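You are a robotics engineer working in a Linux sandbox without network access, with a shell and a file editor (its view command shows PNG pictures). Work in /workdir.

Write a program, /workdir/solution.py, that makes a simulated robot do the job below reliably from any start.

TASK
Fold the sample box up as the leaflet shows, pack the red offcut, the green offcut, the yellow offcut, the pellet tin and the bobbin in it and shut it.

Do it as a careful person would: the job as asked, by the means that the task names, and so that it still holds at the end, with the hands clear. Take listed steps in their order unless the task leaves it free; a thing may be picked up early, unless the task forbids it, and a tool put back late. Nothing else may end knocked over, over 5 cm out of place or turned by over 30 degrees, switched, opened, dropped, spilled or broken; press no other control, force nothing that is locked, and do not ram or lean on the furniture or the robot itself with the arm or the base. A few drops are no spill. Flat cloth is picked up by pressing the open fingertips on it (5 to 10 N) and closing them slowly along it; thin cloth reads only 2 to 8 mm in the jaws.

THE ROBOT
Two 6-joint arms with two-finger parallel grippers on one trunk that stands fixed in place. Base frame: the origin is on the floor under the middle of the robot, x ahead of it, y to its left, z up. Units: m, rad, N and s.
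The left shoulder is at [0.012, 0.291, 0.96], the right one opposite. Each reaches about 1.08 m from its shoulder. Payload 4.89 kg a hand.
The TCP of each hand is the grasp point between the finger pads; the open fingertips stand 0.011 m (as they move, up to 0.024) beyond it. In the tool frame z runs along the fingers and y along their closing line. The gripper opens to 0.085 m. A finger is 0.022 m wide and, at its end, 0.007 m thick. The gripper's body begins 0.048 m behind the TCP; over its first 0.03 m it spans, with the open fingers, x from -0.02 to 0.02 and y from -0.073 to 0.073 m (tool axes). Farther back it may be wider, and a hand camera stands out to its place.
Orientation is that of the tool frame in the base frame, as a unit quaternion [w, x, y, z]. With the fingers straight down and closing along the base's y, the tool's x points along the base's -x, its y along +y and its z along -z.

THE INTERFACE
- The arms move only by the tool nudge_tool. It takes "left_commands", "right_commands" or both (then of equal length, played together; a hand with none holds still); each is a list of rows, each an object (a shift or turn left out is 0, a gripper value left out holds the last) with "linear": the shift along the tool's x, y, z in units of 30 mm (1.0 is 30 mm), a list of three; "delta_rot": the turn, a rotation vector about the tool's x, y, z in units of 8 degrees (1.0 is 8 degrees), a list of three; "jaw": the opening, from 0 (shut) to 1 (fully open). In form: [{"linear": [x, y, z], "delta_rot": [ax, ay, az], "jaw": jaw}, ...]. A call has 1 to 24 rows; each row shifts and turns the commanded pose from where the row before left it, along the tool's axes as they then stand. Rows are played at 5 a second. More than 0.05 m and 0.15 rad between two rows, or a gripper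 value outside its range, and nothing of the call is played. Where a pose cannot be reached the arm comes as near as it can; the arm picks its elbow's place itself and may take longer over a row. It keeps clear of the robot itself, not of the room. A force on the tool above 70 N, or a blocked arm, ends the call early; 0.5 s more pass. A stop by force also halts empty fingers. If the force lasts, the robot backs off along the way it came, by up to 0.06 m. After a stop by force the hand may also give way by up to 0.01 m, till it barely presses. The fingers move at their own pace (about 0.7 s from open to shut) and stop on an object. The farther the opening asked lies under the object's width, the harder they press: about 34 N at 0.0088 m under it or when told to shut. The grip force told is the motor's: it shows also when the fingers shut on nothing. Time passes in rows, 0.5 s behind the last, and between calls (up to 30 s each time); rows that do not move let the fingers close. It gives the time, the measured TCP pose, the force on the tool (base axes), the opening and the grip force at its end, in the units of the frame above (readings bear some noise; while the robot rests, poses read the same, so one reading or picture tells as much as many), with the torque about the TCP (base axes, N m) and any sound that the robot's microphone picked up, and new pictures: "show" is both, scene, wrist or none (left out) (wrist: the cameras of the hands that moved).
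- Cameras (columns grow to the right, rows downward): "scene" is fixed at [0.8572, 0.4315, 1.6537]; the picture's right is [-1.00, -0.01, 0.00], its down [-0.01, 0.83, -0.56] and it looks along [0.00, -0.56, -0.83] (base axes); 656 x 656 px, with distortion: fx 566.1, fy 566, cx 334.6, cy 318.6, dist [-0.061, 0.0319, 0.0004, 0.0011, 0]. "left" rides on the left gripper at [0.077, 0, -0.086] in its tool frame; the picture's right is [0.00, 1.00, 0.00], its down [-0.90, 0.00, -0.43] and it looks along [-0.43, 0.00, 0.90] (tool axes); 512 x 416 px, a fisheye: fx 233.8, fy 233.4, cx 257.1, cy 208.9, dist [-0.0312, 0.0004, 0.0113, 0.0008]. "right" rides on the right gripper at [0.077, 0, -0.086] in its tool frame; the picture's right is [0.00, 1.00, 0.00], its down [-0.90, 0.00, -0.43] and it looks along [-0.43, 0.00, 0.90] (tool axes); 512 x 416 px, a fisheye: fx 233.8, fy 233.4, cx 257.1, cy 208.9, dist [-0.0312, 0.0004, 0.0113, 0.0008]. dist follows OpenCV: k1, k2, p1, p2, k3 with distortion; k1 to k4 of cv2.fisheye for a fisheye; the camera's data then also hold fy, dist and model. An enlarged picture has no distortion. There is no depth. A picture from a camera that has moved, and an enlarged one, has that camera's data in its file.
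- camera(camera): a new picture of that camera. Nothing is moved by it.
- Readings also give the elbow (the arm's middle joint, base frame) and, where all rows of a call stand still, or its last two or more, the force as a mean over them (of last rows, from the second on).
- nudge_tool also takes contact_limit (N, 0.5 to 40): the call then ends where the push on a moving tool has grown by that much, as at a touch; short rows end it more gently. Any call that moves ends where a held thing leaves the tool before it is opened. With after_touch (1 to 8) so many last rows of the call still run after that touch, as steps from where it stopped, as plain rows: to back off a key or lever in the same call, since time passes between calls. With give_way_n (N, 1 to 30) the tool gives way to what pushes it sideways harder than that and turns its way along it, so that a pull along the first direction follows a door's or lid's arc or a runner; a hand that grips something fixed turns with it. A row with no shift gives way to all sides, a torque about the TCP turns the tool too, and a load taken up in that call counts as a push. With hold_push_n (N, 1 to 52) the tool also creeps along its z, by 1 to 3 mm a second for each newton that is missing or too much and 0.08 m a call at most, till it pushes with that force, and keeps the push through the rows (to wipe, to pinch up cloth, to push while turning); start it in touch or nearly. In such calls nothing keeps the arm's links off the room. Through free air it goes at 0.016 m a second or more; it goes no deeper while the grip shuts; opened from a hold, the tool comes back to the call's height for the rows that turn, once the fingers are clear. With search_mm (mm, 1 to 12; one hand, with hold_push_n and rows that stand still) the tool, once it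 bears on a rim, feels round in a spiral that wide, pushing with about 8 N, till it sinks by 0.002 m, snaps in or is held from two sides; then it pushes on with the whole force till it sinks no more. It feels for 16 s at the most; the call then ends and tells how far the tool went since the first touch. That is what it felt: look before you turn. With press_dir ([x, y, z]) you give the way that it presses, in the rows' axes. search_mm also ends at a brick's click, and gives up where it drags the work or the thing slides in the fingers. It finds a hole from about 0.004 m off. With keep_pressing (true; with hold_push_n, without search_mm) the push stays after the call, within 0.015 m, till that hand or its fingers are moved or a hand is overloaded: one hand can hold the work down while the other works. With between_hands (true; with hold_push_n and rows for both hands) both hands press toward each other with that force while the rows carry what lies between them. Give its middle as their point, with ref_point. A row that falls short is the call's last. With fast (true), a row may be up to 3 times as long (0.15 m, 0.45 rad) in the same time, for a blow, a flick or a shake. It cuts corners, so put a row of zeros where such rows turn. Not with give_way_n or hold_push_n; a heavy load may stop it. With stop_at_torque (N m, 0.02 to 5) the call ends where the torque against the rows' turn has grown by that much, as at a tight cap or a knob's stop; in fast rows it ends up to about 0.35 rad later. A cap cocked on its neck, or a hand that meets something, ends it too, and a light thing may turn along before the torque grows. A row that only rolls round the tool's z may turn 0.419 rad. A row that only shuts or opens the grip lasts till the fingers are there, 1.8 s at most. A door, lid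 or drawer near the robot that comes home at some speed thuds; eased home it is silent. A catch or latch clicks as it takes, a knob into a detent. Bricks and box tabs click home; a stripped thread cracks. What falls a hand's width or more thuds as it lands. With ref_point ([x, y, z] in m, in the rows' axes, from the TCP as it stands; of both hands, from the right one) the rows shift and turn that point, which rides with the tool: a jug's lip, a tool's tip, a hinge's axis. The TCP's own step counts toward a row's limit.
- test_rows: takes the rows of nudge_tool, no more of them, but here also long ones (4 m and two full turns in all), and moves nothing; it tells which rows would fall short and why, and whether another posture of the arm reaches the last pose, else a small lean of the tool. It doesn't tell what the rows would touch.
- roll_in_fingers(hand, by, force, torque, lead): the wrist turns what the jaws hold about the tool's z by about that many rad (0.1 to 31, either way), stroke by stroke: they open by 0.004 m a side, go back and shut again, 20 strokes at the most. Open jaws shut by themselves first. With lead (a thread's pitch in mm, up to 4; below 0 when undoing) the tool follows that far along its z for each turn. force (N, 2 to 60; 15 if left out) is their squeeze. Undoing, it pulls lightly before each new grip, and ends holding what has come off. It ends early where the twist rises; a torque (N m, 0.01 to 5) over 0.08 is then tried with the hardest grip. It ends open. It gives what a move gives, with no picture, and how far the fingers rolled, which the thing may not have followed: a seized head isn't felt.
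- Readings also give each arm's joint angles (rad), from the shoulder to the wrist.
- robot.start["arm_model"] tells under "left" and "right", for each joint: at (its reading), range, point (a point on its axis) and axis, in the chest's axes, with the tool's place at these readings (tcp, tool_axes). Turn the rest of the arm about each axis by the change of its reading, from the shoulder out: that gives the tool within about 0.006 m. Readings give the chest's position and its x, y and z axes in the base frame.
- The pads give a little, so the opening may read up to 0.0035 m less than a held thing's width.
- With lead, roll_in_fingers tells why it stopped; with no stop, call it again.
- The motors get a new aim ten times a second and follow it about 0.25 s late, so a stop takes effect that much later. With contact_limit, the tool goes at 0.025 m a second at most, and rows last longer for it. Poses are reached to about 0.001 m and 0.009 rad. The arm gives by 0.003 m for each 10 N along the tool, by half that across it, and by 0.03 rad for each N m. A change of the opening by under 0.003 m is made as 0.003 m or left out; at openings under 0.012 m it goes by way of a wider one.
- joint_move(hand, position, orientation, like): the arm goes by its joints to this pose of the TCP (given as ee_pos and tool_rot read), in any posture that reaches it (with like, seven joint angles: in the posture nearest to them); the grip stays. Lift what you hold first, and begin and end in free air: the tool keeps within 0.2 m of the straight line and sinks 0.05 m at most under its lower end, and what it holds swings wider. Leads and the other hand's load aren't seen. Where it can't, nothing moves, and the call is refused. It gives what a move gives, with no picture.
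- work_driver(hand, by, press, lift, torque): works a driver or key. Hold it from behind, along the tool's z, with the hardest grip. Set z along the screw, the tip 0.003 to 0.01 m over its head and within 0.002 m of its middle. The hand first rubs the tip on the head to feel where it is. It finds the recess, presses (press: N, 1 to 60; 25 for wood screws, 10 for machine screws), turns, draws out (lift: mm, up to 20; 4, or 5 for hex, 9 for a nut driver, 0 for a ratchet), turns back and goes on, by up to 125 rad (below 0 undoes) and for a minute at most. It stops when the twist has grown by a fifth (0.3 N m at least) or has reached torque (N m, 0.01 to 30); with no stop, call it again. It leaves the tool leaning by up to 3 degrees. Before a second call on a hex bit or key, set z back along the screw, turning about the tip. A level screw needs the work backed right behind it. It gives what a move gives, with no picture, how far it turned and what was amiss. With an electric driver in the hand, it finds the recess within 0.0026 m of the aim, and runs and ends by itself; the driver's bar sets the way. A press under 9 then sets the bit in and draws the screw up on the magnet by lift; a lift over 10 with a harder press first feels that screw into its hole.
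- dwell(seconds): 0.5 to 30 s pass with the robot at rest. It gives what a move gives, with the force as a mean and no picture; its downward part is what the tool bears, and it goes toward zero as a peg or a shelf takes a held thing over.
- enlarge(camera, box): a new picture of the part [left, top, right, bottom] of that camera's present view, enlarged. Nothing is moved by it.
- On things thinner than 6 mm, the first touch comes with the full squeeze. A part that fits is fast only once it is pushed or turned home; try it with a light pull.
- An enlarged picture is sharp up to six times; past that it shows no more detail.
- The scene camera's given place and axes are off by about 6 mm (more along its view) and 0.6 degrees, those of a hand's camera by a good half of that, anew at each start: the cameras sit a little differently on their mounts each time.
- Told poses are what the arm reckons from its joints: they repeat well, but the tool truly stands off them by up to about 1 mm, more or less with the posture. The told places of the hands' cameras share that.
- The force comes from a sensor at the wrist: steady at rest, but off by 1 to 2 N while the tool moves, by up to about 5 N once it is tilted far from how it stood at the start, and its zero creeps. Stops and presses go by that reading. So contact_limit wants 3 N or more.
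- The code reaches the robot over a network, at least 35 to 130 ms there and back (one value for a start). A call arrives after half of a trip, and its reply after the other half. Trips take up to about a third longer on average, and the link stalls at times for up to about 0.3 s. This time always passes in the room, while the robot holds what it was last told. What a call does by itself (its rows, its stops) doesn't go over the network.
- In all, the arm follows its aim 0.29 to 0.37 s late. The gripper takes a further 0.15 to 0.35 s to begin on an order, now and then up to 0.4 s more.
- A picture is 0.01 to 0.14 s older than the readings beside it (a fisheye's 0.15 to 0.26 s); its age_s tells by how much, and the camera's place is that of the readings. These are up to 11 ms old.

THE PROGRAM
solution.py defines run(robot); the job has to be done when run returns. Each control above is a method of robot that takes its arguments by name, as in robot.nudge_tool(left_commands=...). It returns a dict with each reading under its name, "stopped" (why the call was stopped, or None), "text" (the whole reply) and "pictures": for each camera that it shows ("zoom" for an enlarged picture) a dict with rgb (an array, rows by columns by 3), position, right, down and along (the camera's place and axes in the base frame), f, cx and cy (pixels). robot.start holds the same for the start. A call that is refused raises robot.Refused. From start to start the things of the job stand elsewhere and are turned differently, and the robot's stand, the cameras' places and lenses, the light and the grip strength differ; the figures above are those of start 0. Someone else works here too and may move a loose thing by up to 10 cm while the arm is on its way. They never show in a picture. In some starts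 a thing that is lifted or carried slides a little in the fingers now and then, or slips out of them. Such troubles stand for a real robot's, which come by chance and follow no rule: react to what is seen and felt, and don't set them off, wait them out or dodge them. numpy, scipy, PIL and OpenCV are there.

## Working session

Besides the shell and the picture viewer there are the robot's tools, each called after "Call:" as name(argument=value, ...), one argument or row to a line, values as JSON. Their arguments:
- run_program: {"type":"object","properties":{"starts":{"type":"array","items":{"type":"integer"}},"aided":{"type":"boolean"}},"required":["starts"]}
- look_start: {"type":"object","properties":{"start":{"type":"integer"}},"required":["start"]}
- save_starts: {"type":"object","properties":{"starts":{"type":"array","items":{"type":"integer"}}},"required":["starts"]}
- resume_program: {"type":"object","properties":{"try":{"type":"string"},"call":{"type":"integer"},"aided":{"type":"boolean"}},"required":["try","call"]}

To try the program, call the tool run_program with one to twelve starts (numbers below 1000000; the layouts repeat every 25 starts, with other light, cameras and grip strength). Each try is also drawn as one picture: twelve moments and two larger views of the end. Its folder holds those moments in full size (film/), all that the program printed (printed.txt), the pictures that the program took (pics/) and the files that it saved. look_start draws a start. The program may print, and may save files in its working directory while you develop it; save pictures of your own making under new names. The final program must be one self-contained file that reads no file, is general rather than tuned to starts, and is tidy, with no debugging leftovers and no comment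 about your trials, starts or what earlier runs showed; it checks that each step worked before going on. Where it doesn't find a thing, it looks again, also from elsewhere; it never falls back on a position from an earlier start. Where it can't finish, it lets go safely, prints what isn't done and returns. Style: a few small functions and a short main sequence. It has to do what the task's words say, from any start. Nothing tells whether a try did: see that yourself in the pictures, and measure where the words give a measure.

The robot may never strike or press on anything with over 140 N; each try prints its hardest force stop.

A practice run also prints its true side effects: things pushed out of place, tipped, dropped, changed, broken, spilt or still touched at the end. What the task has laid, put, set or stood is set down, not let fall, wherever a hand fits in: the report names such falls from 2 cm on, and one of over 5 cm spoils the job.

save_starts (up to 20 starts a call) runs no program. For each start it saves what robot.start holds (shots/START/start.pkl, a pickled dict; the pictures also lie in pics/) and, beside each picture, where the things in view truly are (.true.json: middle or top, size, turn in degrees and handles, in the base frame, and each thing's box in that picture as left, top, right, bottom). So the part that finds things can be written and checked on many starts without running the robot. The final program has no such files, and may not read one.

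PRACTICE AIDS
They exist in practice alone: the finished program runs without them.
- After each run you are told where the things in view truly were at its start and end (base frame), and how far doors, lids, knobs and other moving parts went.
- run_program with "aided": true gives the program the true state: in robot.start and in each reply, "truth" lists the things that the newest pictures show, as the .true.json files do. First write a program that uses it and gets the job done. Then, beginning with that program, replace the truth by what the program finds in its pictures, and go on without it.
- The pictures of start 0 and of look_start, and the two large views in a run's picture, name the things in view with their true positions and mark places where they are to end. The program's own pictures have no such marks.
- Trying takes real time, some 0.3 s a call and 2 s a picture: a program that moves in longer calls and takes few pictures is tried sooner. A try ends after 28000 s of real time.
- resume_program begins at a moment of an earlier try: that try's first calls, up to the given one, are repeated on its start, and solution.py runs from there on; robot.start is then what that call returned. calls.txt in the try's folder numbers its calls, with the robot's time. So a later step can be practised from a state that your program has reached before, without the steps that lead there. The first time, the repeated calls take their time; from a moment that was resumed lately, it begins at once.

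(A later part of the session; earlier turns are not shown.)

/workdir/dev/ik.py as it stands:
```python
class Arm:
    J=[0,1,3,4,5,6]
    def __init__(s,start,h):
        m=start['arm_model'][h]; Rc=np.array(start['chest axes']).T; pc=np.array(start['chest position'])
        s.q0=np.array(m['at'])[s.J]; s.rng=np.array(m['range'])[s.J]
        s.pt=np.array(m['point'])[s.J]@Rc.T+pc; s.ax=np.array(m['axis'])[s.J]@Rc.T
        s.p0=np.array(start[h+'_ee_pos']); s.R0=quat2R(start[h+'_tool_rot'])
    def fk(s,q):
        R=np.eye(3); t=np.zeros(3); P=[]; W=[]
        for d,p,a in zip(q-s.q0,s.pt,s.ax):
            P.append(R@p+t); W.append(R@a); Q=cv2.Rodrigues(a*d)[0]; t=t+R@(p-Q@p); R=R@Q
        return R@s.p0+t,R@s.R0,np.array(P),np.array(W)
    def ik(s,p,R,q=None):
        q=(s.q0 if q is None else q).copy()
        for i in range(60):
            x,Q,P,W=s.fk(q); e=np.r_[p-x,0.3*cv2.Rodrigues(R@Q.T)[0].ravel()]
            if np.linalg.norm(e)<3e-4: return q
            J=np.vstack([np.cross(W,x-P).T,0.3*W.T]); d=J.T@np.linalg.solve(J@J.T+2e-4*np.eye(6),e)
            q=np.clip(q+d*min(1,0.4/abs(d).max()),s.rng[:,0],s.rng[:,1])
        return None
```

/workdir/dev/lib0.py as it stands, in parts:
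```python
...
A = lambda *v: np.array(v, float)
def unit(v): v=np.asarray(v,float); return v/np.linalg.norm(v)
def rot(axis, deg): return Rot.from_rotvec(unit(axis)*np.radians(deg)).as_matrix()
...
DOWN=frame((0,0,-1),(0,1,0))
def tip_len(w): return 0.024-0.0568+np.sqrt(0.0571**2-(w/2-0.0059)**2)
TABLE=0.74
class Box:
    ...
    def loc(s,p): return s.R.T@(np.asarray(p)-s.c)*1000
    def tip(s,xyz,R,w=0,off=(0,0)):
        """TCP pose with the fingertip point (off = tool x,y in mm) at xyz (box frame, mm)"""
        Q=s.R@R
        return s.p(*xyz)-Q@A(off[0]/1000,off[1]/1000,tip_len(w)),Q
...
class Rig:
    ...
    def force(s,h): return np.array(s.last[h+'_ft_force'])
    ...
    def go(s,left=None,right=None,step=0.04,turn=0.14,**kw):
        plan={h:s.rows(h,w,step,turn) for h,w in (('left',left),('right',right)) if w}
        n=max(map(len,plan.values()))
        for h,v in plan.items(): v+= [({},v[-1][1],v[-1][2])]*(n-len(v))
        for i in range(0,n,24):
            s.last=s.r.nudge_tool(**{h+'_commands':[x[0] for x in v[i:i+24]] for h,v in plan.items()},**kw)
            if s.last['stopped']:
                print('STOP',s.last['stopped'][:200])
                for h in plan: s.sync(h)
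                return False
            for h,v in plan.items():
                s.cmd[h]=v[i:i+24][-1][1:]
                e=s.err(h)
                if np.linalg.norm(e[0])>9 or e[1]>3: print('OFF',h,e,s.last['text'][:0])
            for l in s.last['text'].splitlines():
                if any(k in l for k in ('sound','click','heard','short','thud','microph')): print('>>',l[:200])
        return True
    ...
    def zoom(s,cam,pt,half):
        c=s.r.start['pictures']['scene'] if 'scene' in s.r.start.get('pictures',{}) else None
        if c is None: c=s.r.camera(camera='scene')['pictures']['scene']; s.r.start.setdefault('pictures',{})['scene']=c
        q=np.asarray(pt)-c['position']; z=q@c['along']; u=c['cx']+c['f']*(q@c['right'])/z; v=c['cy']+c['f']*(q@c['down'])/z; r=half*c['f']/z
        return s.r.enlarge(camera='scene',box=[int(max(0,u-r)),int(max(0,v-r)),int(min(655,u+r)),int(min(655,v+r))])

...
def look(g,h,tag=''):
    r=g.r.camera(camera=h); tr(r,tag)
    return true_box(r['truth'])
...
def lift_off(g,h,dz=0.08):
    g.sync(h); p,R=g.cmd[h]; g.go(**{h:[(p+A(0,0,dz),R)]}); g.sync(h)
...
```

View /workdir/start0/pics/000_scene.png

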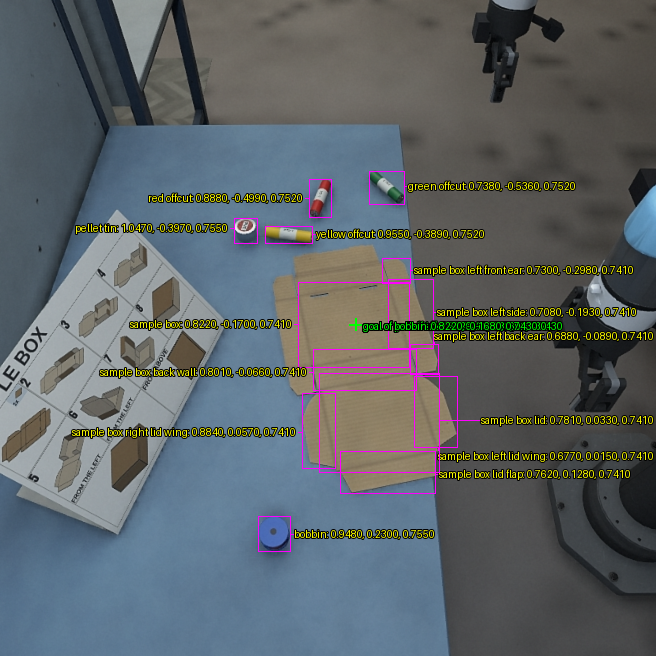

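View /workdir/pics/leaf.png

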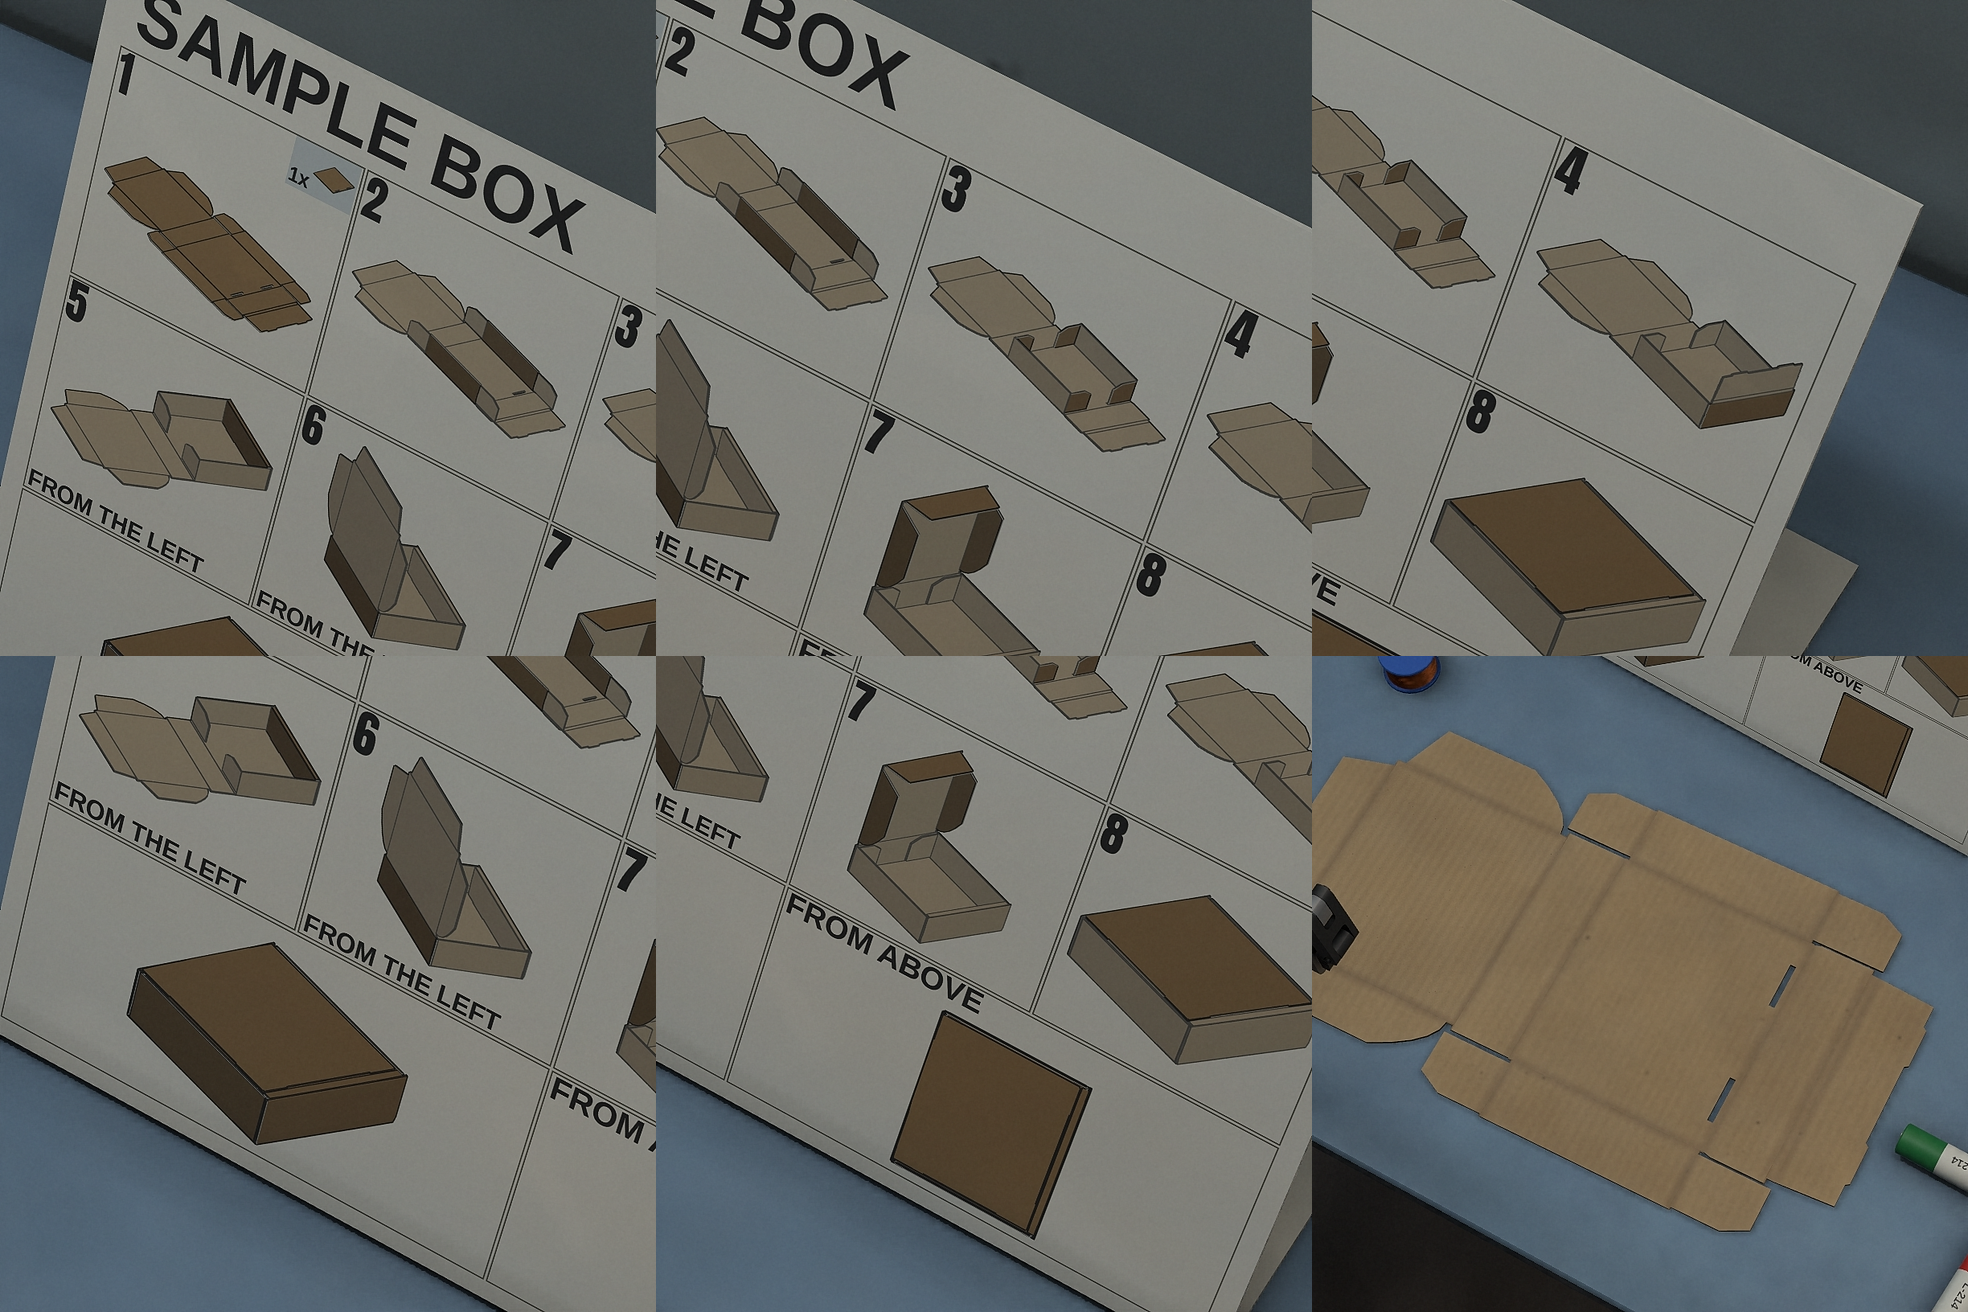

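View /workdir/runs/048_start6/film.png

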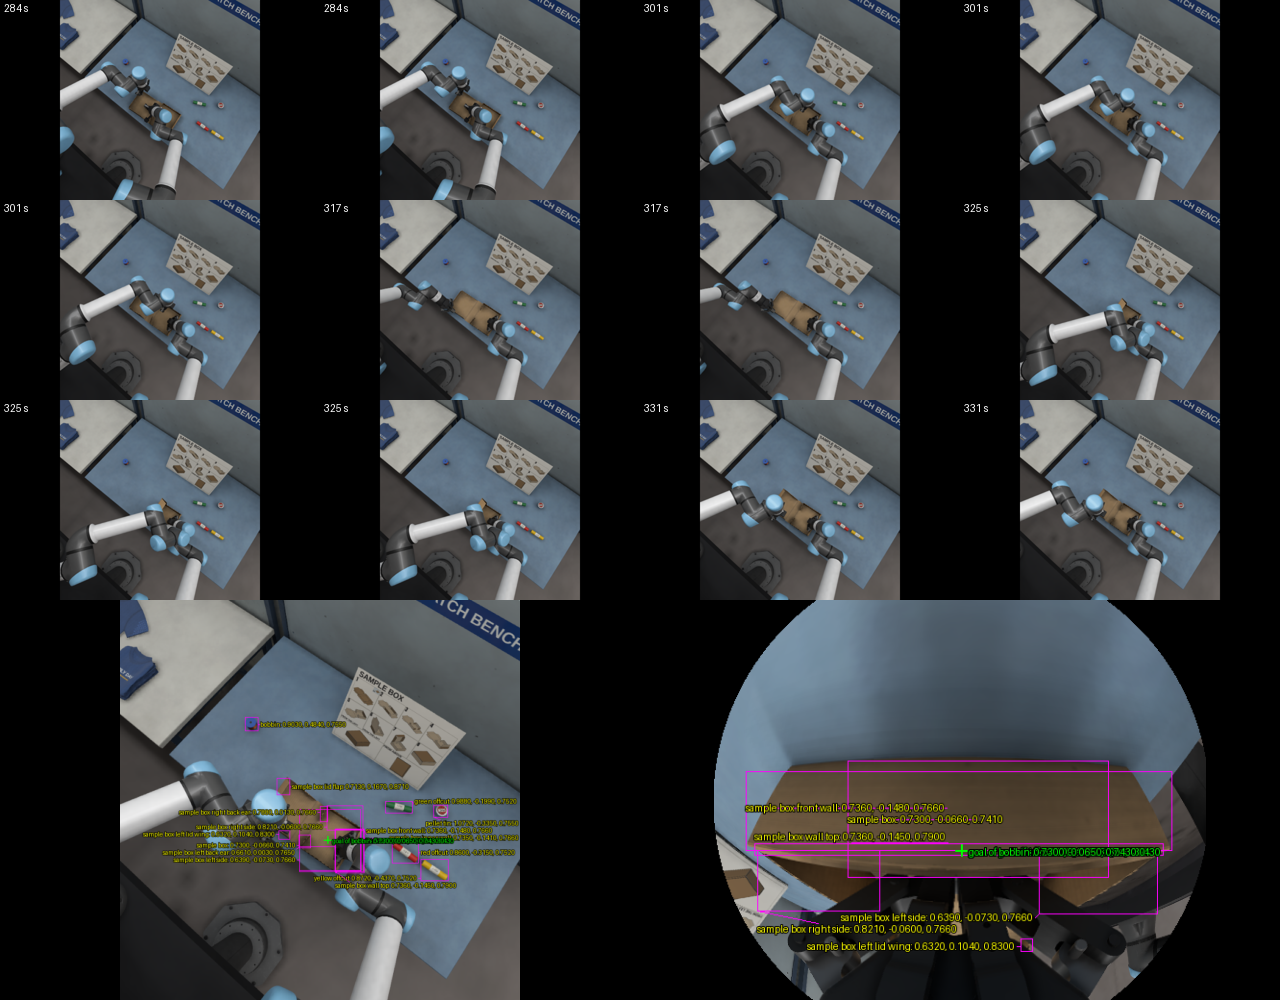

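```bash
cd /workdir; cat > /tmp/t.py <<'E'
exec(open('dev/lib0.py').read()); exec(open('dev/ik.py').read())
import json
for s in range(12):
    st=pickle.load(open(f'shots/{s}/start.pkl','rb'))
    T=json.load(open(f'shots/{s}/pics/000_scene.true.json'))
    T=T if isinstance(T,list) else T.get('things',T)
    if s==0:
        print(st.keys()); print(st['arm_model']['left']); 
        for t in T: print(t)
    print(s,[(t['name'][:6],np.round(t['centre'][:2],3).tolist(),t.get('yaw')) for t in T if 'centre' in t and (not t['name'].startswith('sample box ')) ])
E
python3 /tmp/t.py
```

```text
dict_keys(['stopped', 'text', 'time', 'left_ee_pos', 'left_tool_rot', 'left_ft_force', 'left_wrist_torque', 'left_grip_width', 'left_grip_force', 'left_joint angles', 'left_elbow', 'right_ee_pos', 'right_tool_rot', 'right_ft_force', 'right_wrist_torque', 'right_grip_width', 'right_grip_force', 'right_joint angles', 'right_elbow', 'chest position', 'chest axes', 'pictures', 'arm_model'])
{'at': [0.35675, 0.23056, 0.0, 1.60535, 1.83626, 1.57115, 0.35657], 'range': [[-2.96706, 2.96706], [-1.65806, 1.95477], [0.0, 0.0], [0.03491, 2.86234], [-1.15192, 4.76475], [-2.96706, 2.96706], [-3.05433, 3.05433]], 'point': [[0.06, 0.42, 0.0], [0.0118, 0.2907, 0.0], [0.0118, 0.2907, 0.0], [0.1486, 0.3795, 0.4138], [0.503, 0.2474, 0.3111], [0.4587, 0.1284, 0.3111], [0.5524, 0.0935, 0.2111]], 'axis': [[0.0, 0.0, -1.0], [0.3492, 0.937, 0.0], [0.0, 0.0, 0.0], [0.3492, 0.937, 0.0], [-0.3492, -0.937, 0.0], [0.937, -0.3492, 0.0005], [-0.0005, -0.0001, 1.0]], 'slides': [False, False, False, False, False, False, False], 'tcp': [0.5525, 0.0935, 0.0691], 'tool_axes': [[-1.0, 0.0002, -0.0005], [0.0002, 1.0, 0.0001], [0.0005, 0.0001, -1.0]]}
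{'name': 'sample box', 'centre': [0.822, -0.17, 0.741], 'size': [0.183, 0.163, 0.003], 'yaw': 11.0, 'tilt': 0, 'foot_top_z': [0.74, 0.743], 'box': [298, 282, 409, 367]}
{'name': 'red offcut', 'centre': [0.888, -0.499, 0.752], 'size': [0.1, 0.024, 0.024], 'yaw': -105.0, 'tilt': 0, 'foot_top_z': [0.74, 0.764], 'box': [309, 179, 331, 217]}
{'name': 'sample box inside', 'top': [0.822, -0.168, 0.743], 'size': [0.156, 0.126], 'yaw': 11.0}
{'name': 'green offcut', 'centre': [0.738, -0.536, 0.752], 'size': [0.1, 0.024, 0.024], 'yaw': 127.0, 'tilt': 0, 'foot_top_z': [0.74, 0.764], 'box': [369, 171, 404, 204]}
{'name': 'yellow offcut', 'centre': [0.955, -0.389, 0.752], 'size': [0.1, 0.024, 0.024], 'yaw': -10.0, 'tilt': 0, 'foot_top_z': [0.74, 0.764], 'box': [265, 226, 312, 243]}
{'name': 'pellet tin', 'centre': [1.047, -0.397, 0.755], 'size': [0.044, 0.044, 0.03], 'yaw': 80.0, 'tilt': 0, 'foot_top_z': [0.74, 0.77], 'box': [234, 218, 257, 243]}
{'name': 'bobbin', 'centre': [0.948, 0.23, 0.755], 'size': [0.046, 0.046, 0.03], 'yaw': 84.0, 'tilt': 0, 'foot_top_z': [0.74, 0.77], 'box': [258, 516, 290, 551]}
{'name': 'sample box left lid wing', 'centre': [0.677, 0.015, 0.741], 'handles': [[0.661, 0.023, 0.741]], 'moves': 'turns', 'axis': [-0.2, 0.98, 0.0], 'pivot': [0.696, 0.016, 0.741], 'now': 0.0, 'shut_open': [90.0, 0.0], 'box': [414, 376, 457, 447]}
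{'name': 'sample box lid flap', 'centre': [0.762, 0.128, 0.741], 'handles': [[0.759, 0.14, 0.741]], 'moves': 'turns', 'axis': [0.98, 0.2, 0.0], 'pivot': [0.766, 0.108, 0.741], 'now': 0.0, 'shut_open': [90.0, 0.0], 'box': [340, 451, 435, 493]}
{'name': 'sample box left back ear', 'centre': [0.688, -0.089, 0.741], 'handles': [[0.693, -0.067, 0.741]], 'moves': 'turns', 'axis': [0.98, 0.2, 0.0], 'pivot': [0.692, -0.117, 0.741], 'now': 0.0, 'shut_open': [90.0, 0.0], 'box': [410, 344, 438, 374]}
{'name': 'sample box lid', 'centre': [0.781, 0.033, 0.741], 'moves': 'turns', 'axis': [0.98, 0.2, 0.0], 'pivot': [0.796, -0.042, 0.741], 'now': -0.0, 'shut_open': [90.0, 0.0], 'box': [319, 373, 439, 472]}
{'name': 'sample box left front ear', 'centre': [0.73, -0.298, 0.741], 'handles': [[0.744, -0.319, 0.741]], 'moves': 'turns', 'axis': [-0.98, -0.2, 0.0], 'pivot': [0.723, -0.27, 0.741], 'now': -0.0, 'shut_open': [90.0, 0.0], 'box': [382, 258, 410, 283]}
{'name': 'sample box back wall', 'centre': [0.801, -0.066, 0.741], 'moves': 'turns', 'axis': [0.98, 0.2, 0.0], 'pivot': [0.806, -0.09, 0.741], 'now': -0.0, 'shut_open': [90.0, 0.0], 'box': [313, 349, 416, 390]}
{'name': 'sample box left side', 'centre': [0.708, -0.193, 0.741], 'moves': 'turns', 'axis': [-0.2, 0.98, 0.0], 'pivot': [0.733, -0.188, 0.741], 'now': 0.0, 'shut_open': [90.0, 0.0], 'box': [388, 279, 433, 348]}
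{'name': 'sample box right lid wing', 'centre': [0.884, 0.057, 0.741], 'handles': [[0.896, 0.071, 0.741]], 'moves': 'turns', 'axis': [0.2, -0.98, 0.0], 'pivot': [0.866, 0.05, 0.741], 'now': 0.0, 'shut_open': [90.0, 0.0], 'box': [302, 393, 335, 468]}
0 [('sample', [0.822, -0.17], 11.0), ('red of', [0.888, -0.499], -105.0), ('green ', [0.738, -0.536], 127.0), ('yellow', [0.955, -0.389], -10.0), ('pellet', [1.047, -0.397], 80.0), ('bobbin', [0.948, 0.23], 84.0)]
1 [('sample', [0.829, -0.008], -3.0), ('red of', [0.706, -0.338], -75.0), ('green ', [0.985, -0.192], -164.0), ('yellow', [1.027, -0.373], 110.0), ('pellet', [0.928, -0.323], 16.0), ('bobbin', [0.738, 0.343], 169.0)]
2 [('sample', [0.788, 0.026], -15.0), ('red of', [0.945, -0.212], -83.0), ('green ', [1.026, -0.245], -93.0), ('yellow', [0.676, -0.388], -93.0), ('pellet', [0.754, -0.354], 151.0), ('bobbin', [0.743, 0.525], 64.0)]
3 [('sample', [0.793, -0.043], 27.0), ('red of', [0.864, -0.269], -174.0), ('green ', [0.747, -0.351], 155.0), ('yellow', [1.002, -0.229], 126.0), ('pellet', [0.971, -0.328], -123.0), ('bobbin', [0.832, 0.447], 151.0)]
4 [('sample', [0.789, 0.086], 14.0), ('red of', [0.843, -0.242], -67.0), ('green ', [0.635, -0.114], 84.0), ('yellow', [0.747, -0.262], 76.0), ('pellet', [0.945, -0.186], 21.0), ('bobbin', [0.752, 0.514], -49.0)]
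5 [('sample', [0.796, -0.042], 15.0), ('red of', [0.629, -0.299], -78.0), ('green ', [0.846, -0.313], 55.0), ('yellow', [0.978, -0.264], -22.0), ('pellet', [0.982, -0.388], -44.0), ('bobbin', [0.806, 0.379], -71.0)]
6 [('sample', [0.72, -0.067], 6.0), ('red of', [0.86, -0.315], 91.0), ('green ', [0.988, -0.199], -66.0), ('yellow', [0.872, -0.437], -87.0), ('pellet', [1.072, -0.335], 130.0), ('bobbin', [0.903, 0.484], 98.0)]
7 [('sample', [0.793, -0.091], -18.0), ('red of', [0.943, -0.48], -101.0), ('green ', [0.77, -0.38], -103.0), ('yellow', [0.861, -0.381], 74.0), ('pellet', [1.107, -0.281], 172.0), ('bobbin', [0.967, 0.319], 113.0)]
8 [('sample', [0.806, -0.09], 2.0), ('red of', [0.706, -0.387], 175.0), ('green ', [0.792, -0.348], 89.0), ('yellow', [0.979, -0.363], -172.0), ('pellet', [0.887, -0.54], 42.0), ('bobbin', [0.96, 0.233], 175.0)]
9 [('sample', [0.796, 0.021], -17.0), ('red of', [0.921, -0.354], -99.0), ('green ', [0.804, -0.366], -125.0), ('yellow', [0.659, -0.224], 71.0), ('pellet', [0.881, -0.25], 40.0), ('bobbin', [0.792, 0.391], -14.0)]
10 [('sample', [0.797, -0.114], -14.0), ('red of', [0.726, -0.403], 46.0), ('green ', [0.874, -0.32], -132.0), ('yellow', [0.977, -0.311], 41.0), ('pellet', [0.83, -0.444], 136.0), ('bobbin', [0.825, 0.391], -117.0)]
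11 [('sample', [0.766, -0.072], -10.0), ('red of', [0.895, -0.326], 33.0), ('green ', [0.727, -0.332], 91.0), ('yellow', [1.073, -0.359], 34.0), ('pellet', [0.669, -0.271], -109.0), ('bobbin', [0.763, 0.338], -58.0)]
```

```bash
cd /workdir; cat > /tmp/t.py <<'E'
exec(open('dev/lib0.py').read()); exec(open('dev/ik.py').read())
import json
for s in range(12):
    st=pickle.load(open(f'shots/{s}/start.pkl','rb'))
    T=json.load(open(f'shots/{s}/pics/000_scene.true.json'))
    arms={h:Arm(st,h) for h in ('left','right')}
    out=[]
    for t in T:
        if t['name'].startswith('sample') or 'centre' not in t: continue
        h='left' if t['name']=='bobbin' else 'right'; a=arms[h]; p=A(*t['centre']); u=unit((p-a.pt[0])*A(1,1,0))
        for tl in range(0,70,5):
            R=rot(np.cross(u,A(0,0,1)),tl)@DOWN
            if a.ik(p+A(0,0,0.005),R) is not None and a.ik(p+A(0,0,0.05),R) is not None: break
        out.append((t['name'][:3],round(np.linalg.norm((p-a.pt[0])[:2]),2),tl))
    print(s,st['chest position'],np.round(arms['left'].pt[0],3),out)
E
time python3 /tmp/t.py
```

```text
Traceback (most recent call last):
  File "/tmp/t.py", line 9, in <module>
    if t['name'].startswith('sample') or 'centre' not in t: continue
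       ~^^^^^^^^
TypeError: string indices must be integers, not 'str'

real	0m0.314s
user	0m0.484s
sys	0m0.024s
```

```bash
cd /workdir; sed -i "s|    arms=|    T=T if isinstance(T,list) else T['things']\n    arms=|" /tmp/t.py; time python3 /tmp/t.py; head -c 600 shots/0/pics/000_scene.true.json; cat shots/0/pics/000_left.json
```

```text
0 [-0.0002, 0.0, 0.9601] [0.06 0.42 0.96] [('red', np.float64(0.83), 0), ('gre', np.float64(0.69), 0), ('yel', np.float64(0.9), 0), ('pel', np.float64(0.99), 20), ('bob', np.float64(0.91), 0)]
1 [0.0001, 0.0001, 0.9597] [0.06 0.42 0.96] [('red', np.float64(0.65), 0), ('gre', np.float64(0.95), 10), ('yel', np.float64(0.97), 15), ('pel', np.float64(0.87), 0), ('bob', np.float64(0.68), 0)]
2 [0.0001, 0.0001, 0.9601] [0.06 0.42 0.96] [('red', np.float64(0.91), 0), ('gre', np.float64(0.98), 15), ('yel', np.float64(0.62), 0), ('pel', np.float64(0.7), 0), ('bob', np.float64(0.69), 0)]
3 [-0.0, 0.0, 0.96] [0.06 0.42 0.96] [('red', np.float64(0.82), 0), ('gre', np.float64(0.69), 0), ('yel', np.float64(0.96), 10), ('pel', np.float64(0.92), 0), ('bob', np.float64(0.77), 0)]
4 [-0.0, -0.0, 0.9601] [0.06 0.42 0.96] [('red', np.float64(0.8), 0), ('gre', np.float64(0.65), 0), ('yel', np.float64(0.7), 0), ('pel', np.float64(0.92), 0), ('bob', np.float64(0.7), 0)]
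5 [-0.0, 0.0001, 0.96] [0.06 0.42 0.96] [('red', np.float64(0.58), 0), ('gre', np.float64(0.79), 0), ('yel', np.float64(0.93), 5), ('pel', np.float64(0.92), 5), ('bob', np.float64(0.75), 0)]
6 [0.0001, -0.0001, 0.9601] [0.06 0.42 0.96] [('red', np.float64(0.81), 0), ('gre', np.float64(0.95), 10), ('yel', np.float64(0.81), 0), ('pel', np.float64(1.02), 25), ('bob', np.float64(0.85), 0)]
7 [-0.0002, 0.0002, 0.96] [0.06 0.42 0.96] [('red', np.float64(0.89), 0), ('gre', np.float64(0.71), 0), ('yel', np.float64(0.8), 0), ('pel', np.float64(1.06), 45), ('bob', np.float64(0.91), 0)]
8 [0.0001, -0.0001, 0.96] [0.06 0.42 0.96] [('red', np.float64(0.65), 0), ('gre', np.float64(0.74), 0), ('yel', np.float64(0.92), 0), ('pel', np.float64(0.84), 0), ('bob', np.float64(0.92), 0)]
9 [0.0002, -0.0, 0.9599] [0.06 0.42 0.96] [('red', np.float64(0.86), 0), ('gre', np.float64(0.75), 0), ('yel', np.float64(0.63), 0), ('pel', np.float64(0.84), 0), ('bob', np.float64(0.73), 0)]
10 [-0.0002, 0.0001, 0.9601] [0.06 0.42 0.96] [('red', np.float64(0.67), 0), ('gre', np.float64(0.82), 0), ('yel', np.float64(0.92), 5), ('pel', np.float64(0.77), 0), ('bob', np.float64(0.77), 0)]
11 [0.0001, -0.0, 0.9602] [0.06 0.42 0.96] [('red', np.float64(0.84), 0), ('gre', np.float64(0.67), 0), ('yel', np.float64(1.01), 25), ('pel', np.float64(0.63), 0), ('bob', np.float64(0.71), 0)]
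{"time_s": 0.0, "things": [{"name": "sample box", "centre": [0.822, -0.17, 0.741], "size": [0.183, 0.163, 0.003], "yaw": 11.0, "tilt": 0, "foot_top_z": [0.74, 0.743], "box": [298, 282, 409, 367]}, {"name": "red offcut", "centre": [0.888, -0.499, 0.752], "size": [0.1, 0.024, 0.024], "yaw": -105.0, "tilt": 0, "foot_top_z": [0.74, 0.764], "box": [309, 179, 331, 217]}, {"name": "sample box inside", "top": [0.822, -0.168, 0.743], "size": [0.156, 0.126], "yaw": 11.0}, {"name": "green offcut", "centre": [0.738, -0.536, 0.752], "size": [0.1, 0.024, 0.024], "yaw": 127.0, "tilt": 0, "foot_top_z": [0.74,{"position": [0.4758, 0.0936, 1.1149], "right": [0.0007, 1.0, 0.0004], "down": [0.9025, -0.0008, 0.4309], "along": [0.4309, 0.0001, -0.9025], "f": 233.8, "cx": 257.1, "cy": 208.9, "fy": 233.4, "dist": [-0.0312, 0.0004, 0.0113, 0.0008], "model": "fisheye", "age_s": 0.215}
real	0m0.700s
user	0m0.865s
sys	0m0.036s
```

```bash
cd /workdir; tail -5 runs/048_start6/calls.txt; cat > dev/e16.py <<'E'
ITEMS={'red offcut':((0.86,-0.315),91),'green offcut':((0.988,-0.199),-66),'yellow offcut':((0.872,-0.437),-87),'pellet tin':((1.072,-0.335),0),'bobbin':((0.903,0.484),0)}
SLOT={'red offcut':(-26,44),'green offcut':(-26,4),'yellow offcut':(-26,-36),'pellet tin':(53,-30),'bobbin':(53,32)}
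def items(r): print([(t['name'][:3],t['centre'],t['yaw'],t['tilt']) for t in r['truth'] if 'centre' in t and not t['name'].startswith('sample box ')])
def run(robot):
    g=Rig(robot); g.jaw['right']=0
    lift_off(g,'right',0.12)
    B=Box((0.730,-0.066),4)
    p,R=g.cmd['left']; g.go(left=[(p+A(0,0.05,0.08),R),(A(0.7,0.35,0.95),DOWN,1)],right=[B.tip((0,-100,170),DOWN)])
    B=look(g,'right')
    for n,(xy,yaw) in ITEMS.items():
        h='left' if n=='bobbin' else 'right'
        if h=='left': g.go(right=[(A(0.7,-0.35,0.95),DOWN,1)])
        off='offcut' in n
        if not off: yaw=np.degrees(np.arctan2(xy[1]-(0.42 if h=='left' else -0.42),xy[0]-0.06))
        yaw=(yaw+90)%180-90
        tl={'pellet tin':28,'green offcut':0}.get(n,0)
        R=rot((0,0,1),yaw)@rot((0,1,0),-tl)@DOWN; Rp=B.R@rot((0,1,0),-tl)@DOWN
        if n=='green offcut': R=rot((np.cos(np.radians(yaw)),np.sin(np.radians(yaw)),0),-10)@R
        w=0.024 if off else 0.045
        c=A(*xy,TABLE+(0.012 if off else 0.015)); depth=0.007 if off else 0.005
        tcp=lambda c,R: c+R[:,2]*(depth-tip_len(w))
        g.go(**{h:[(tcp(c,R)+A(-0.03,0,0.1),R,(w+0.03)/0.085)]})
        g.go(**{h:[(tcp(c,R)+A(0,0,0.04),R)]}); g.go(**{h:[(tcp(c,R),R)]},step=0.015); f0=g.force(h)
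        g.go(**{h:[(tcp(c,R),R,0)]*3}); print(n,'grip',g.last[h+'_grip_width'],g.last[h+'_grip_force'],g.force(h)-f0)
        g.go(**{h:[(tcp(c,R)+A(-0.02,0,0.06),R),(tcp(c,R)+A(-0.05,0,0.13),R)]+[(tcp(c,R)+A(-0.05,0,0.13),R)]*3}); print('  weight',g.force(h)-f0)
        d=B.p(*SLOT[n],3+(12 if off else 15))
        g.go(**{h:[(tcp(d,Rp)+A(0,0,0.13),Rp)]}); items(g.r.camera(camera=h))
        g.go(**{h:[(tcp(d,Rp)+A(0,0,0.012),Rp)]},step=0.02); g.go(**{h:[(tcp(d,Rp)+A(0,0,0.0005),Rp)]},step=0.005); print('  down',g.force(h)-f0)
        g.go(**{h:[(tcp(d,Rp)+A(0,0,0.0005),Rp,(w+0.008)/0.085)]*4}); g.go(**{h:[(tcp(d,Rp)+A(0,0,0.13),Rp)]},step=0.02)
        items(g.r.camera(camera=h))
    g.zoom('scene',B.p(0,0,30),0.2)
E
cat dev/lib0.py dev/e16.py > solution.py
```

```text
208 327.2 s camera
209 327.3 s camera
210 330.8 s nudge_tool
211 330.9 s camera
212 331.0 s camera
```

Call:
resume_program(
  try="048_start6",
  call=212,
  aided=true,
)

```text
start 6: the program ran to its end; ended at 439 s after 66 calls; force stops 0; side effects: none; picture: runs/051_start6/film.png
truly, at the start (base frame, m): sample box middle [0.72, -0.067, 0.741], turned 6.0 degrees; red offcut middle [0.86, -0.315, 0.752], turned 91.0 degrees; sample box inside top [0.72, -0.065, 0.743], turned 6.0 degrees; green offcut middle [0.988, -0.199, 0.752], turned -66.0 degrees; yellow offcut middle [0.872, -0.437, 0.752], turned -87.0 degrees; pellet tin middle [1.072, -0.335, 0.755], turned 130.0 degrees; bobbin middle [0.903, 0.484, 0.755], turned 98.0 degrees; sample box left lid wing middle [0.591, 0.13, 0.741], turned to 0.0 degrees (shut 90.0, open 0.0); sample box left back ear middle [0.593, 0.025, 0.741], turned to 0.0 degrees (shut 90.0, open 0.0); sample box lid middle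 [0.697, 0.139, 0.741], turned to 0.0 degrees (shut 90.0, open 0.0); sample box back wall middle [0.708, 0.039, 0.741], turned to -0.0 degrees (shut 90.0, open 0.0); sample box inner wall middle [0.738, -0.227, 0.741], turned to -0.0 degrees (shut 90.0, open 0.0); sample box left side middle [0.605, -0.08, 0.741], turned to 0.0 degrees (shut 90.0, open 0.0); sample box lid flap middle [0.686, 0.235, 0.741], turned to 0.0 degrees (shut 90.0, open 0.0); sample box left front ear middle [0.617, -0.187, 0.741], turned to -0.0 degrees (shut 90.0, open 0.0); sample box wall top middle [0.735, -0.2, 0.741], turned to -0.0 degrees (shut 90.0, open 0.0)
truly, at the end (base frame, m): sample box middle [0.634, -0.215, 0.741], turned -9.0 degrees; red offcut middle [0.619, -0.164, 0.755], turned 171.0 degrees; sample box inside top [0.634, -0.213, 0.743], turned -9.0 degrees; green offcut middle [0.988, -0.199, 0.752], turned -66.0 degrees; yellow offcut middle [0.872, -0.437, 0.752], turned -87.0 degrees; pellet tin middle [1.072, -0.335, 0.755], turned 130.0 degrees; bobbin middle [0.778, -0.031, 0.755], turned 99.0 degrees; sample box right lid wing middle [0.748, -0.039, 0.811], turned to 98.3 degrees (shut 90.0, open 0.0); sample box lid flap middle [0.676, 0.038, 0.839], turned to 98.6 degrees (shut 90.0, open 0.0); sample box lid middle [0.666, -0.021, 0.792], turned to -2.5 degrees (shut 90.0, open 0.0); sample box right back ear middle [0.709, -0.152, 0.766], turned to 97.2 degrees (shut 90.0, open 0.0); sample box back wall middle [0.651, -0.113, 0.752], turned to 25.4 degrees (shut 90.0, open 0.0); sample box left lid wing middle [0.581, -0.012, 0.811], turned to 96.0 degrees (shut 90.0, open 0.0); sample box wall top middle [0.621, -0.292, 0.79], turned to 94.4 degrees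 (shut 90.0, open 0.0); sample box right front ear middle [0.682, -0.302, 0.766], turned to 89.6 degrees (shut 90.0, open 0.0); sample box front wall middle [0.621, -0.296, 0.766], turned to 89.5 degrees (shut 90.0, open 0.0)
truly, parts that move: sample box left lid wing turns from 90 (shut) to 0 (open) degrees: 0 at the start, 0 to 96 on the way, 96 at the end; sample box left back ear turns from 90 (shut) to 0 (open) degrees: 0 at the start, 0 to 97.3 on the way, 97.1 at the end; sample box lid turns from 90 (shut) to 0 (open) degrees: 0 at the start, -2.6 to 0 on the way, -2.5 at the end; sample box back wall turns from 90 (shut) to 0 (open) degrees: -0 at the start, -0 to 34.9 on the way, 25.4 at the end; sample box inner wall turns from 90 (shut) to 0 (open) degrees: -0 at the start, -0 to 84.8 on the way, 84.8 at the end; sample box left side turns from 90 (shut) to 0 (open) degrees: 0 at the start, 0 to 91.2 on the way, 91.2 at the end; sample box lid flap turns from 90 (shut) to 0 (open) degrees: 0 at the start, 0 to 98.6 on the way, 98.6 at the end; sample box left front ear turns from 90 (shut) to 0 (open) degrees: -0 at the start, -0 to -0 on the way, -0 at the end
'sam', [0.73, -0.067, 0.741], 4.0, 0), ('red', [0.701, -0.024, 0.755], -176.0, 0), ('gre', [0.988, -0.199, 0.752], -66.0, 0), ('yel', [0.872, -0.437, 0.752], -87.0, 0), ('pel', [1.072, -0.335, 0.755], 130.0, 0), ('bob', [0.903, 0.484, 0.755], 98.0, 0)]
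OFF right (array([-105. ,  -43.3,   49.6]), 17.5) 
OFF right (array([-104.4,  -42.8,   50. ]), 17.51) 
  down [-0.4  0.   0. ]
OFF right (array([-104.3,  -42.8,   50. ]), 17.51) 
OFF right (array([-107.6,  -48.9,   50.1]), 17.51) 
[('sam', [0.73, -0.067, 0.741], 4.0, 0), ('red', [0.701, -0.024, 0.755], -176.0, 0), ('gre', [0.988, -0.199, 0.752], -66.0, 0), ('yel', [0.872, -0.437, 0.752], -87.0, 0), ('pel', [1.072, -0.335, 0.755], 130.0, 0), ('bob', [0.903, 0.484, 0.755], 98.0, 0)]
OFF right (array([-53.6,  60. ,  52.9]), 17.59) 
OFF right (array([-53.4,  72.2,  54.4]), 17.59) 
OFF right (array([-53.1,  73.8,  54.4]), 17.59) 
OFF right (array([-53.1,  73.6,  54.4]), 17.59) 
pellet tin grip 0.0 21.5 [-0.2 -0.1 -0.2]
OFF right (array([-53.9,  53.1,  52.1]), 17.49) 
  weight [-0.1 -0.5 -0.5]
OFF right (array([-114.7,  -28.3,   52.8]), 17.59) 
[('sam', [0.73, -0.067, 0.741], 4.0, 0), ('red', [0.701, -0.024, 0.755], -176.0, 0), ('gre', [0.988, -0.199, 0.752], -66.0, 0), ('yel', [0.872, -0.437, 0.752], -87.0, 0), ('pel', [1.072, -0.335, 0.755], 130.0, 0), ('bob', [0.903, 0.484, 0.755], 98.0, 0)]
OFF right (array([-111.3,  -22.7,   52.7]), 17.55) 
OFF right (array([-110.8,  -22.4,   53.1]), 17.55) 
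  down [-0.2 -0.4 -0.1]
OFF right (array([-110.8,  -22.4,   53.1]), 17.55) 
OFF right (array([-113.7,  -28.4,   52.8]), 17.59) 
[('sam', [0.73, -0.067, 0.741], 4.0, 0), ('red', [0.701, -0.024, 0.755], -176.0, 0), ('gre', [0.988, -0.199, 0.752], -66.0, 0), ('yel', [0.872, -0.437, 0.752], -87.0, 0), ('pel', [1.072, -0.335, 0.755], 130.0, 0), ('bob', [0.903, 0.484, 0.755], 98.0, 0)]
OFF right (array([-35.9, -41.8,  39.9]), 17.43) 
bobbin grip 0.046 26.5 [-0.1  0.   0.2]
  weight [-0.5 -0.2 -1.6]
[('sam', [0.628, -0.218, 0.741], -14.0, 0), ('red', [0.617, -0.165, 0.755], 166.0, 0), ('gre', [0.988, -0.199, 0.752], -66.0, 0), ('yel', [0.872, -0.437, 0.752], -87.0, 0), ('pel', [1.072, -0.335, 0.755], 130.0, 0), ('bob', [0.778, -0.033, 0.888], 98.0, 0)]
  down [ 0.  -0.5 -0.5]
[('sam', [0.634, -0.215, 0.741], -9.0, 0), ('red', [0.619, -0.164, 0.755], 171.0, 0), ('gre', [0.988, -0.199, 0.752], -66.0, 0), ('yel', [0.872, -0.437, 0.752], -87.0, 0), ('pel', [1.072, -0.335, 0.755], 130.0, 0), ('bob', [0.778, -0.031, 0.755], 99.0, 0)]
```

```bash
cd /workdir; cut -c1-200 runs/051_start6/printed.txt | head -40
```

```text
    box[0.73, -0.067, 0.741] y4.0 t0 bw=35 fw=90 iw=85 lbe=97 lf=99 ls=91 rbe=97 rs=91 wt=94
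red offcut grip 0.0241 26.6 [0.5 0.3 0.3]
  weight [ 0.6  0.3 -1.2]
[('sam', [0.73, -0.067, 0.741], 4.0, 0), ('red', [0.701, -0.024, 0.885], -176.0, 1), ('gre', [0.988, -0.199, 0.752], -66.0, 0), ('yel', [0.872, -0.437, 0.752], -87.0, 0), ('pel', [1.072, -0.335, 0.755
  down [-0.4  0.  -0.6]
[('sam', [0.73, -0.067, 0.741], 4.0, 0), ('red', [0.701, -0.024, 0.755], -176.0, 0), ('gre', [0.988, -0.199, 0.752], -66.0, 0), ('yel', [0.872, -0.437, 0.752], -87.0, 0), ('pel', [1.072, -0.335, 0.755
OFF right (array([-64.3,  42.6,   7.1]), 17.44) 
>> right hand out of reach, approached as far as the arm can: row 7 (row 7: joint 3 at its end (1 is at the shoulder); short by 0.008 m and 0.035 rad)
OFF right (array([-91.5,  43.5,  56.8]), 17.63) 
>> right hand out of reach, approached as far as the arm can: row 1 (row 1: joint 3 at its end (1 is at the shoulder); short by 0.023 m and 0.0 rad)
OFF right (array([-90.8,  45.9,  56.9]), 17.45) 
OFF right (array([-90.6,  45.9,  56.9]), 17.45) 
green offcut grip 0.0 21.6 [-0.8  0.1  0. ]
OFF right (array([-91.4,  25.2,  54.9]), 17.45) 
  weight [-0.2  0.3 -0.8]
OFF right (array([-120.6,  -51. ,   51.4]), 17.57) 
[('sam', [0.73, -0.067, 0.741], 4.0, 0), ('red', [0.701, -0.024, 0.755], -176.0, 0), ('gre', [0.988, -0.199, 0.752], -66.0, 0), ('yel', [0.872, -0.437, 0.752], -87.0, 0), ('pel', [1.072, -0.335, 0.755
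OFF right (array([-117.6,  -45.7,   51.1]), 17.47) 
OFF right (array([-116.9,  -45.3,   50.9]), 17.35) 
  down [ 0.4 -0.1  0. ]
OFF right (array([-116.9,  -45.3,   50.9]), 17.35) 
OFF right (array([-120.3,  -50.9,   51.3]), 17.35) 
[('sam', [0.73, -0.067, 0.741], 4.0, 0), ('red', [0.701, -0.024, 0.755], -176.0, 0), ('gre', [0.988, -0.199, 0.752], -66.0, 0), ('yel', [0.872, -0.437, 0.752], -87.0, 0), ('pel', [1.072, -0.335, 0.755
OFF right (array([-15.1,   8.3,  43.1]), 17.56) 
OFF right (array([-14.8,  19.9,  44.2]), 17.56) 
OFF right (array([-13.9,  21.8,  44.4]), 17.46) 
OFF right (array([-13.9,  21.7,  44.5]), 17.46) 
yellow offcut grip 0.0 21.6 [ 0.6  0.  -0.1]
OFF right (array([-14.6,   1.5,  42.1]), 17.46) 
  weight [-0.5  0.5 -0.6]
OFF right (array([-108.4,  -48.4,   50. ]), 17.48) 
[('sam', [0.73, -0.067, 0.741], 4.0, 0), ('red', [0.701, -0.024, 0.755], -176.0, 0), ('gre', [0.988, -0.199, 0.752], -66.0, 0), ('yel', [0.872, -0.437, 0.752], -87.0, 0), ('pel', [1.072, -0.335, 0.755
OFF right (array([-105. ,  -43.3,   49.6]), 17.5) 
OFF right (array([-104.4,  -42.8,   50. ]), 17.51) 
  down [-0.4  0.   0. ]
OFF right (array([-104.3,  -42.8,   50. ]), 17.51) 
OFF right (array([-107.6,  -48.9,   50.1]), 17.51) 
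[('sam', [0.73, -0.067, 0.741], 4.0, 0), ('red', [0.701, -0.024, 0.755], -176.0, 0), ('gre', [0.988, -0.199, 0.752], -66.0, 0), ('yel', [0.872, -0.437, 0.752], -87.0, 0), ('pel', [1.072, -0.335, 0.755
OFF right (array([-53.6,  60. ,  52.9]), 17.59) 
OFF right (array([-53.4,  72.2,  54.4]), 17.59) 
```

```bash
cd /workdir; python3 - <<'E'
s=open('dev/e16.py').read()
s=s.replace("""        tl={'pellet tin':28,'green offcut':0}.get(n,0)
        R=rot((0,0,1),yaw)@rot((0,1,0),-tl)@DOWN; Rp=B.R@rot((0,1,0),-tl)@DOWN
        if n=='green offcut': R=rot((np.cos(np.radians(yaw)),np.sin(np.radians(yaw)),0),-10)@R
""","""        best=None
        for tl,ph in sorted([(a,b) for a in range(0,50,5) for b in ((0,-5,5,-10,10,-15,15,-20,20) if off else (0,))],key=lambda v:v[0]+abs(v[1])):
            R=rot((0,0,1),yaw)@rot((1,0,0),ph)@rot((0,1,0),-tl)@DOWN
            if all(arms[h].ik(A(*xy,TABLE+z)+A(0.015,0,0),R) is not None for z in (0.02,0.06)): break
        Rp=B.R@rot((0,1,0),-tl)@DOWN; print(n,tl,ph)
""")
s=s.replace("g=Rig(robot);","g=Rig(robot); arms={h:Arm(START,h) for h in ('left','right')};")
s=s.replace("def items(r): print([(t['name'][:3],t['centre'],t['yaw'],t['tilt']) for t in r['truth'] if 'centre' in t and not t['name'].startswith('sample box ')])",
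"def items(r): B=Box((0.730,-0.066),4); print([(t['name'][:3],B.loc(t['centre']).round().tolist(),t['yaw'],t['tilt']) for t in r['truth'] if 'centre' in t and not t['name'].startswith('sample box ') and abs(B.loc(t['centre'])[:2]).max()<100])")
import pickle
st=pickle.load(open('shots/6/start.pkl','rb')); st={k:v for k,v in st.items() if k not in('pictures','text')}
open('dev/e16.py','w').write('START='+repr(st)+'\n'+s)
s=open('dev/lib0.py').read()
s=s.replace("                if np.linalg.norm(e[0])>9 or e[1]>3: print('OFF',h,e,s.last['text'][:0])","                if np.linalg.norm(e[0])>9 or e[1]>3: print('OFF',h,e,s.last['text'][:0])\n                if np.linalg.norm(e[0])>35 or e[1]>6: raise SystemExit")
open('dev/lib0.py','w').write(s)
E
cat dev/lib0.py dev/ik.py dev/e16.py > solution.py; python3 -c "exec(open('solution.py').read())"
```

```text
(no output)
```

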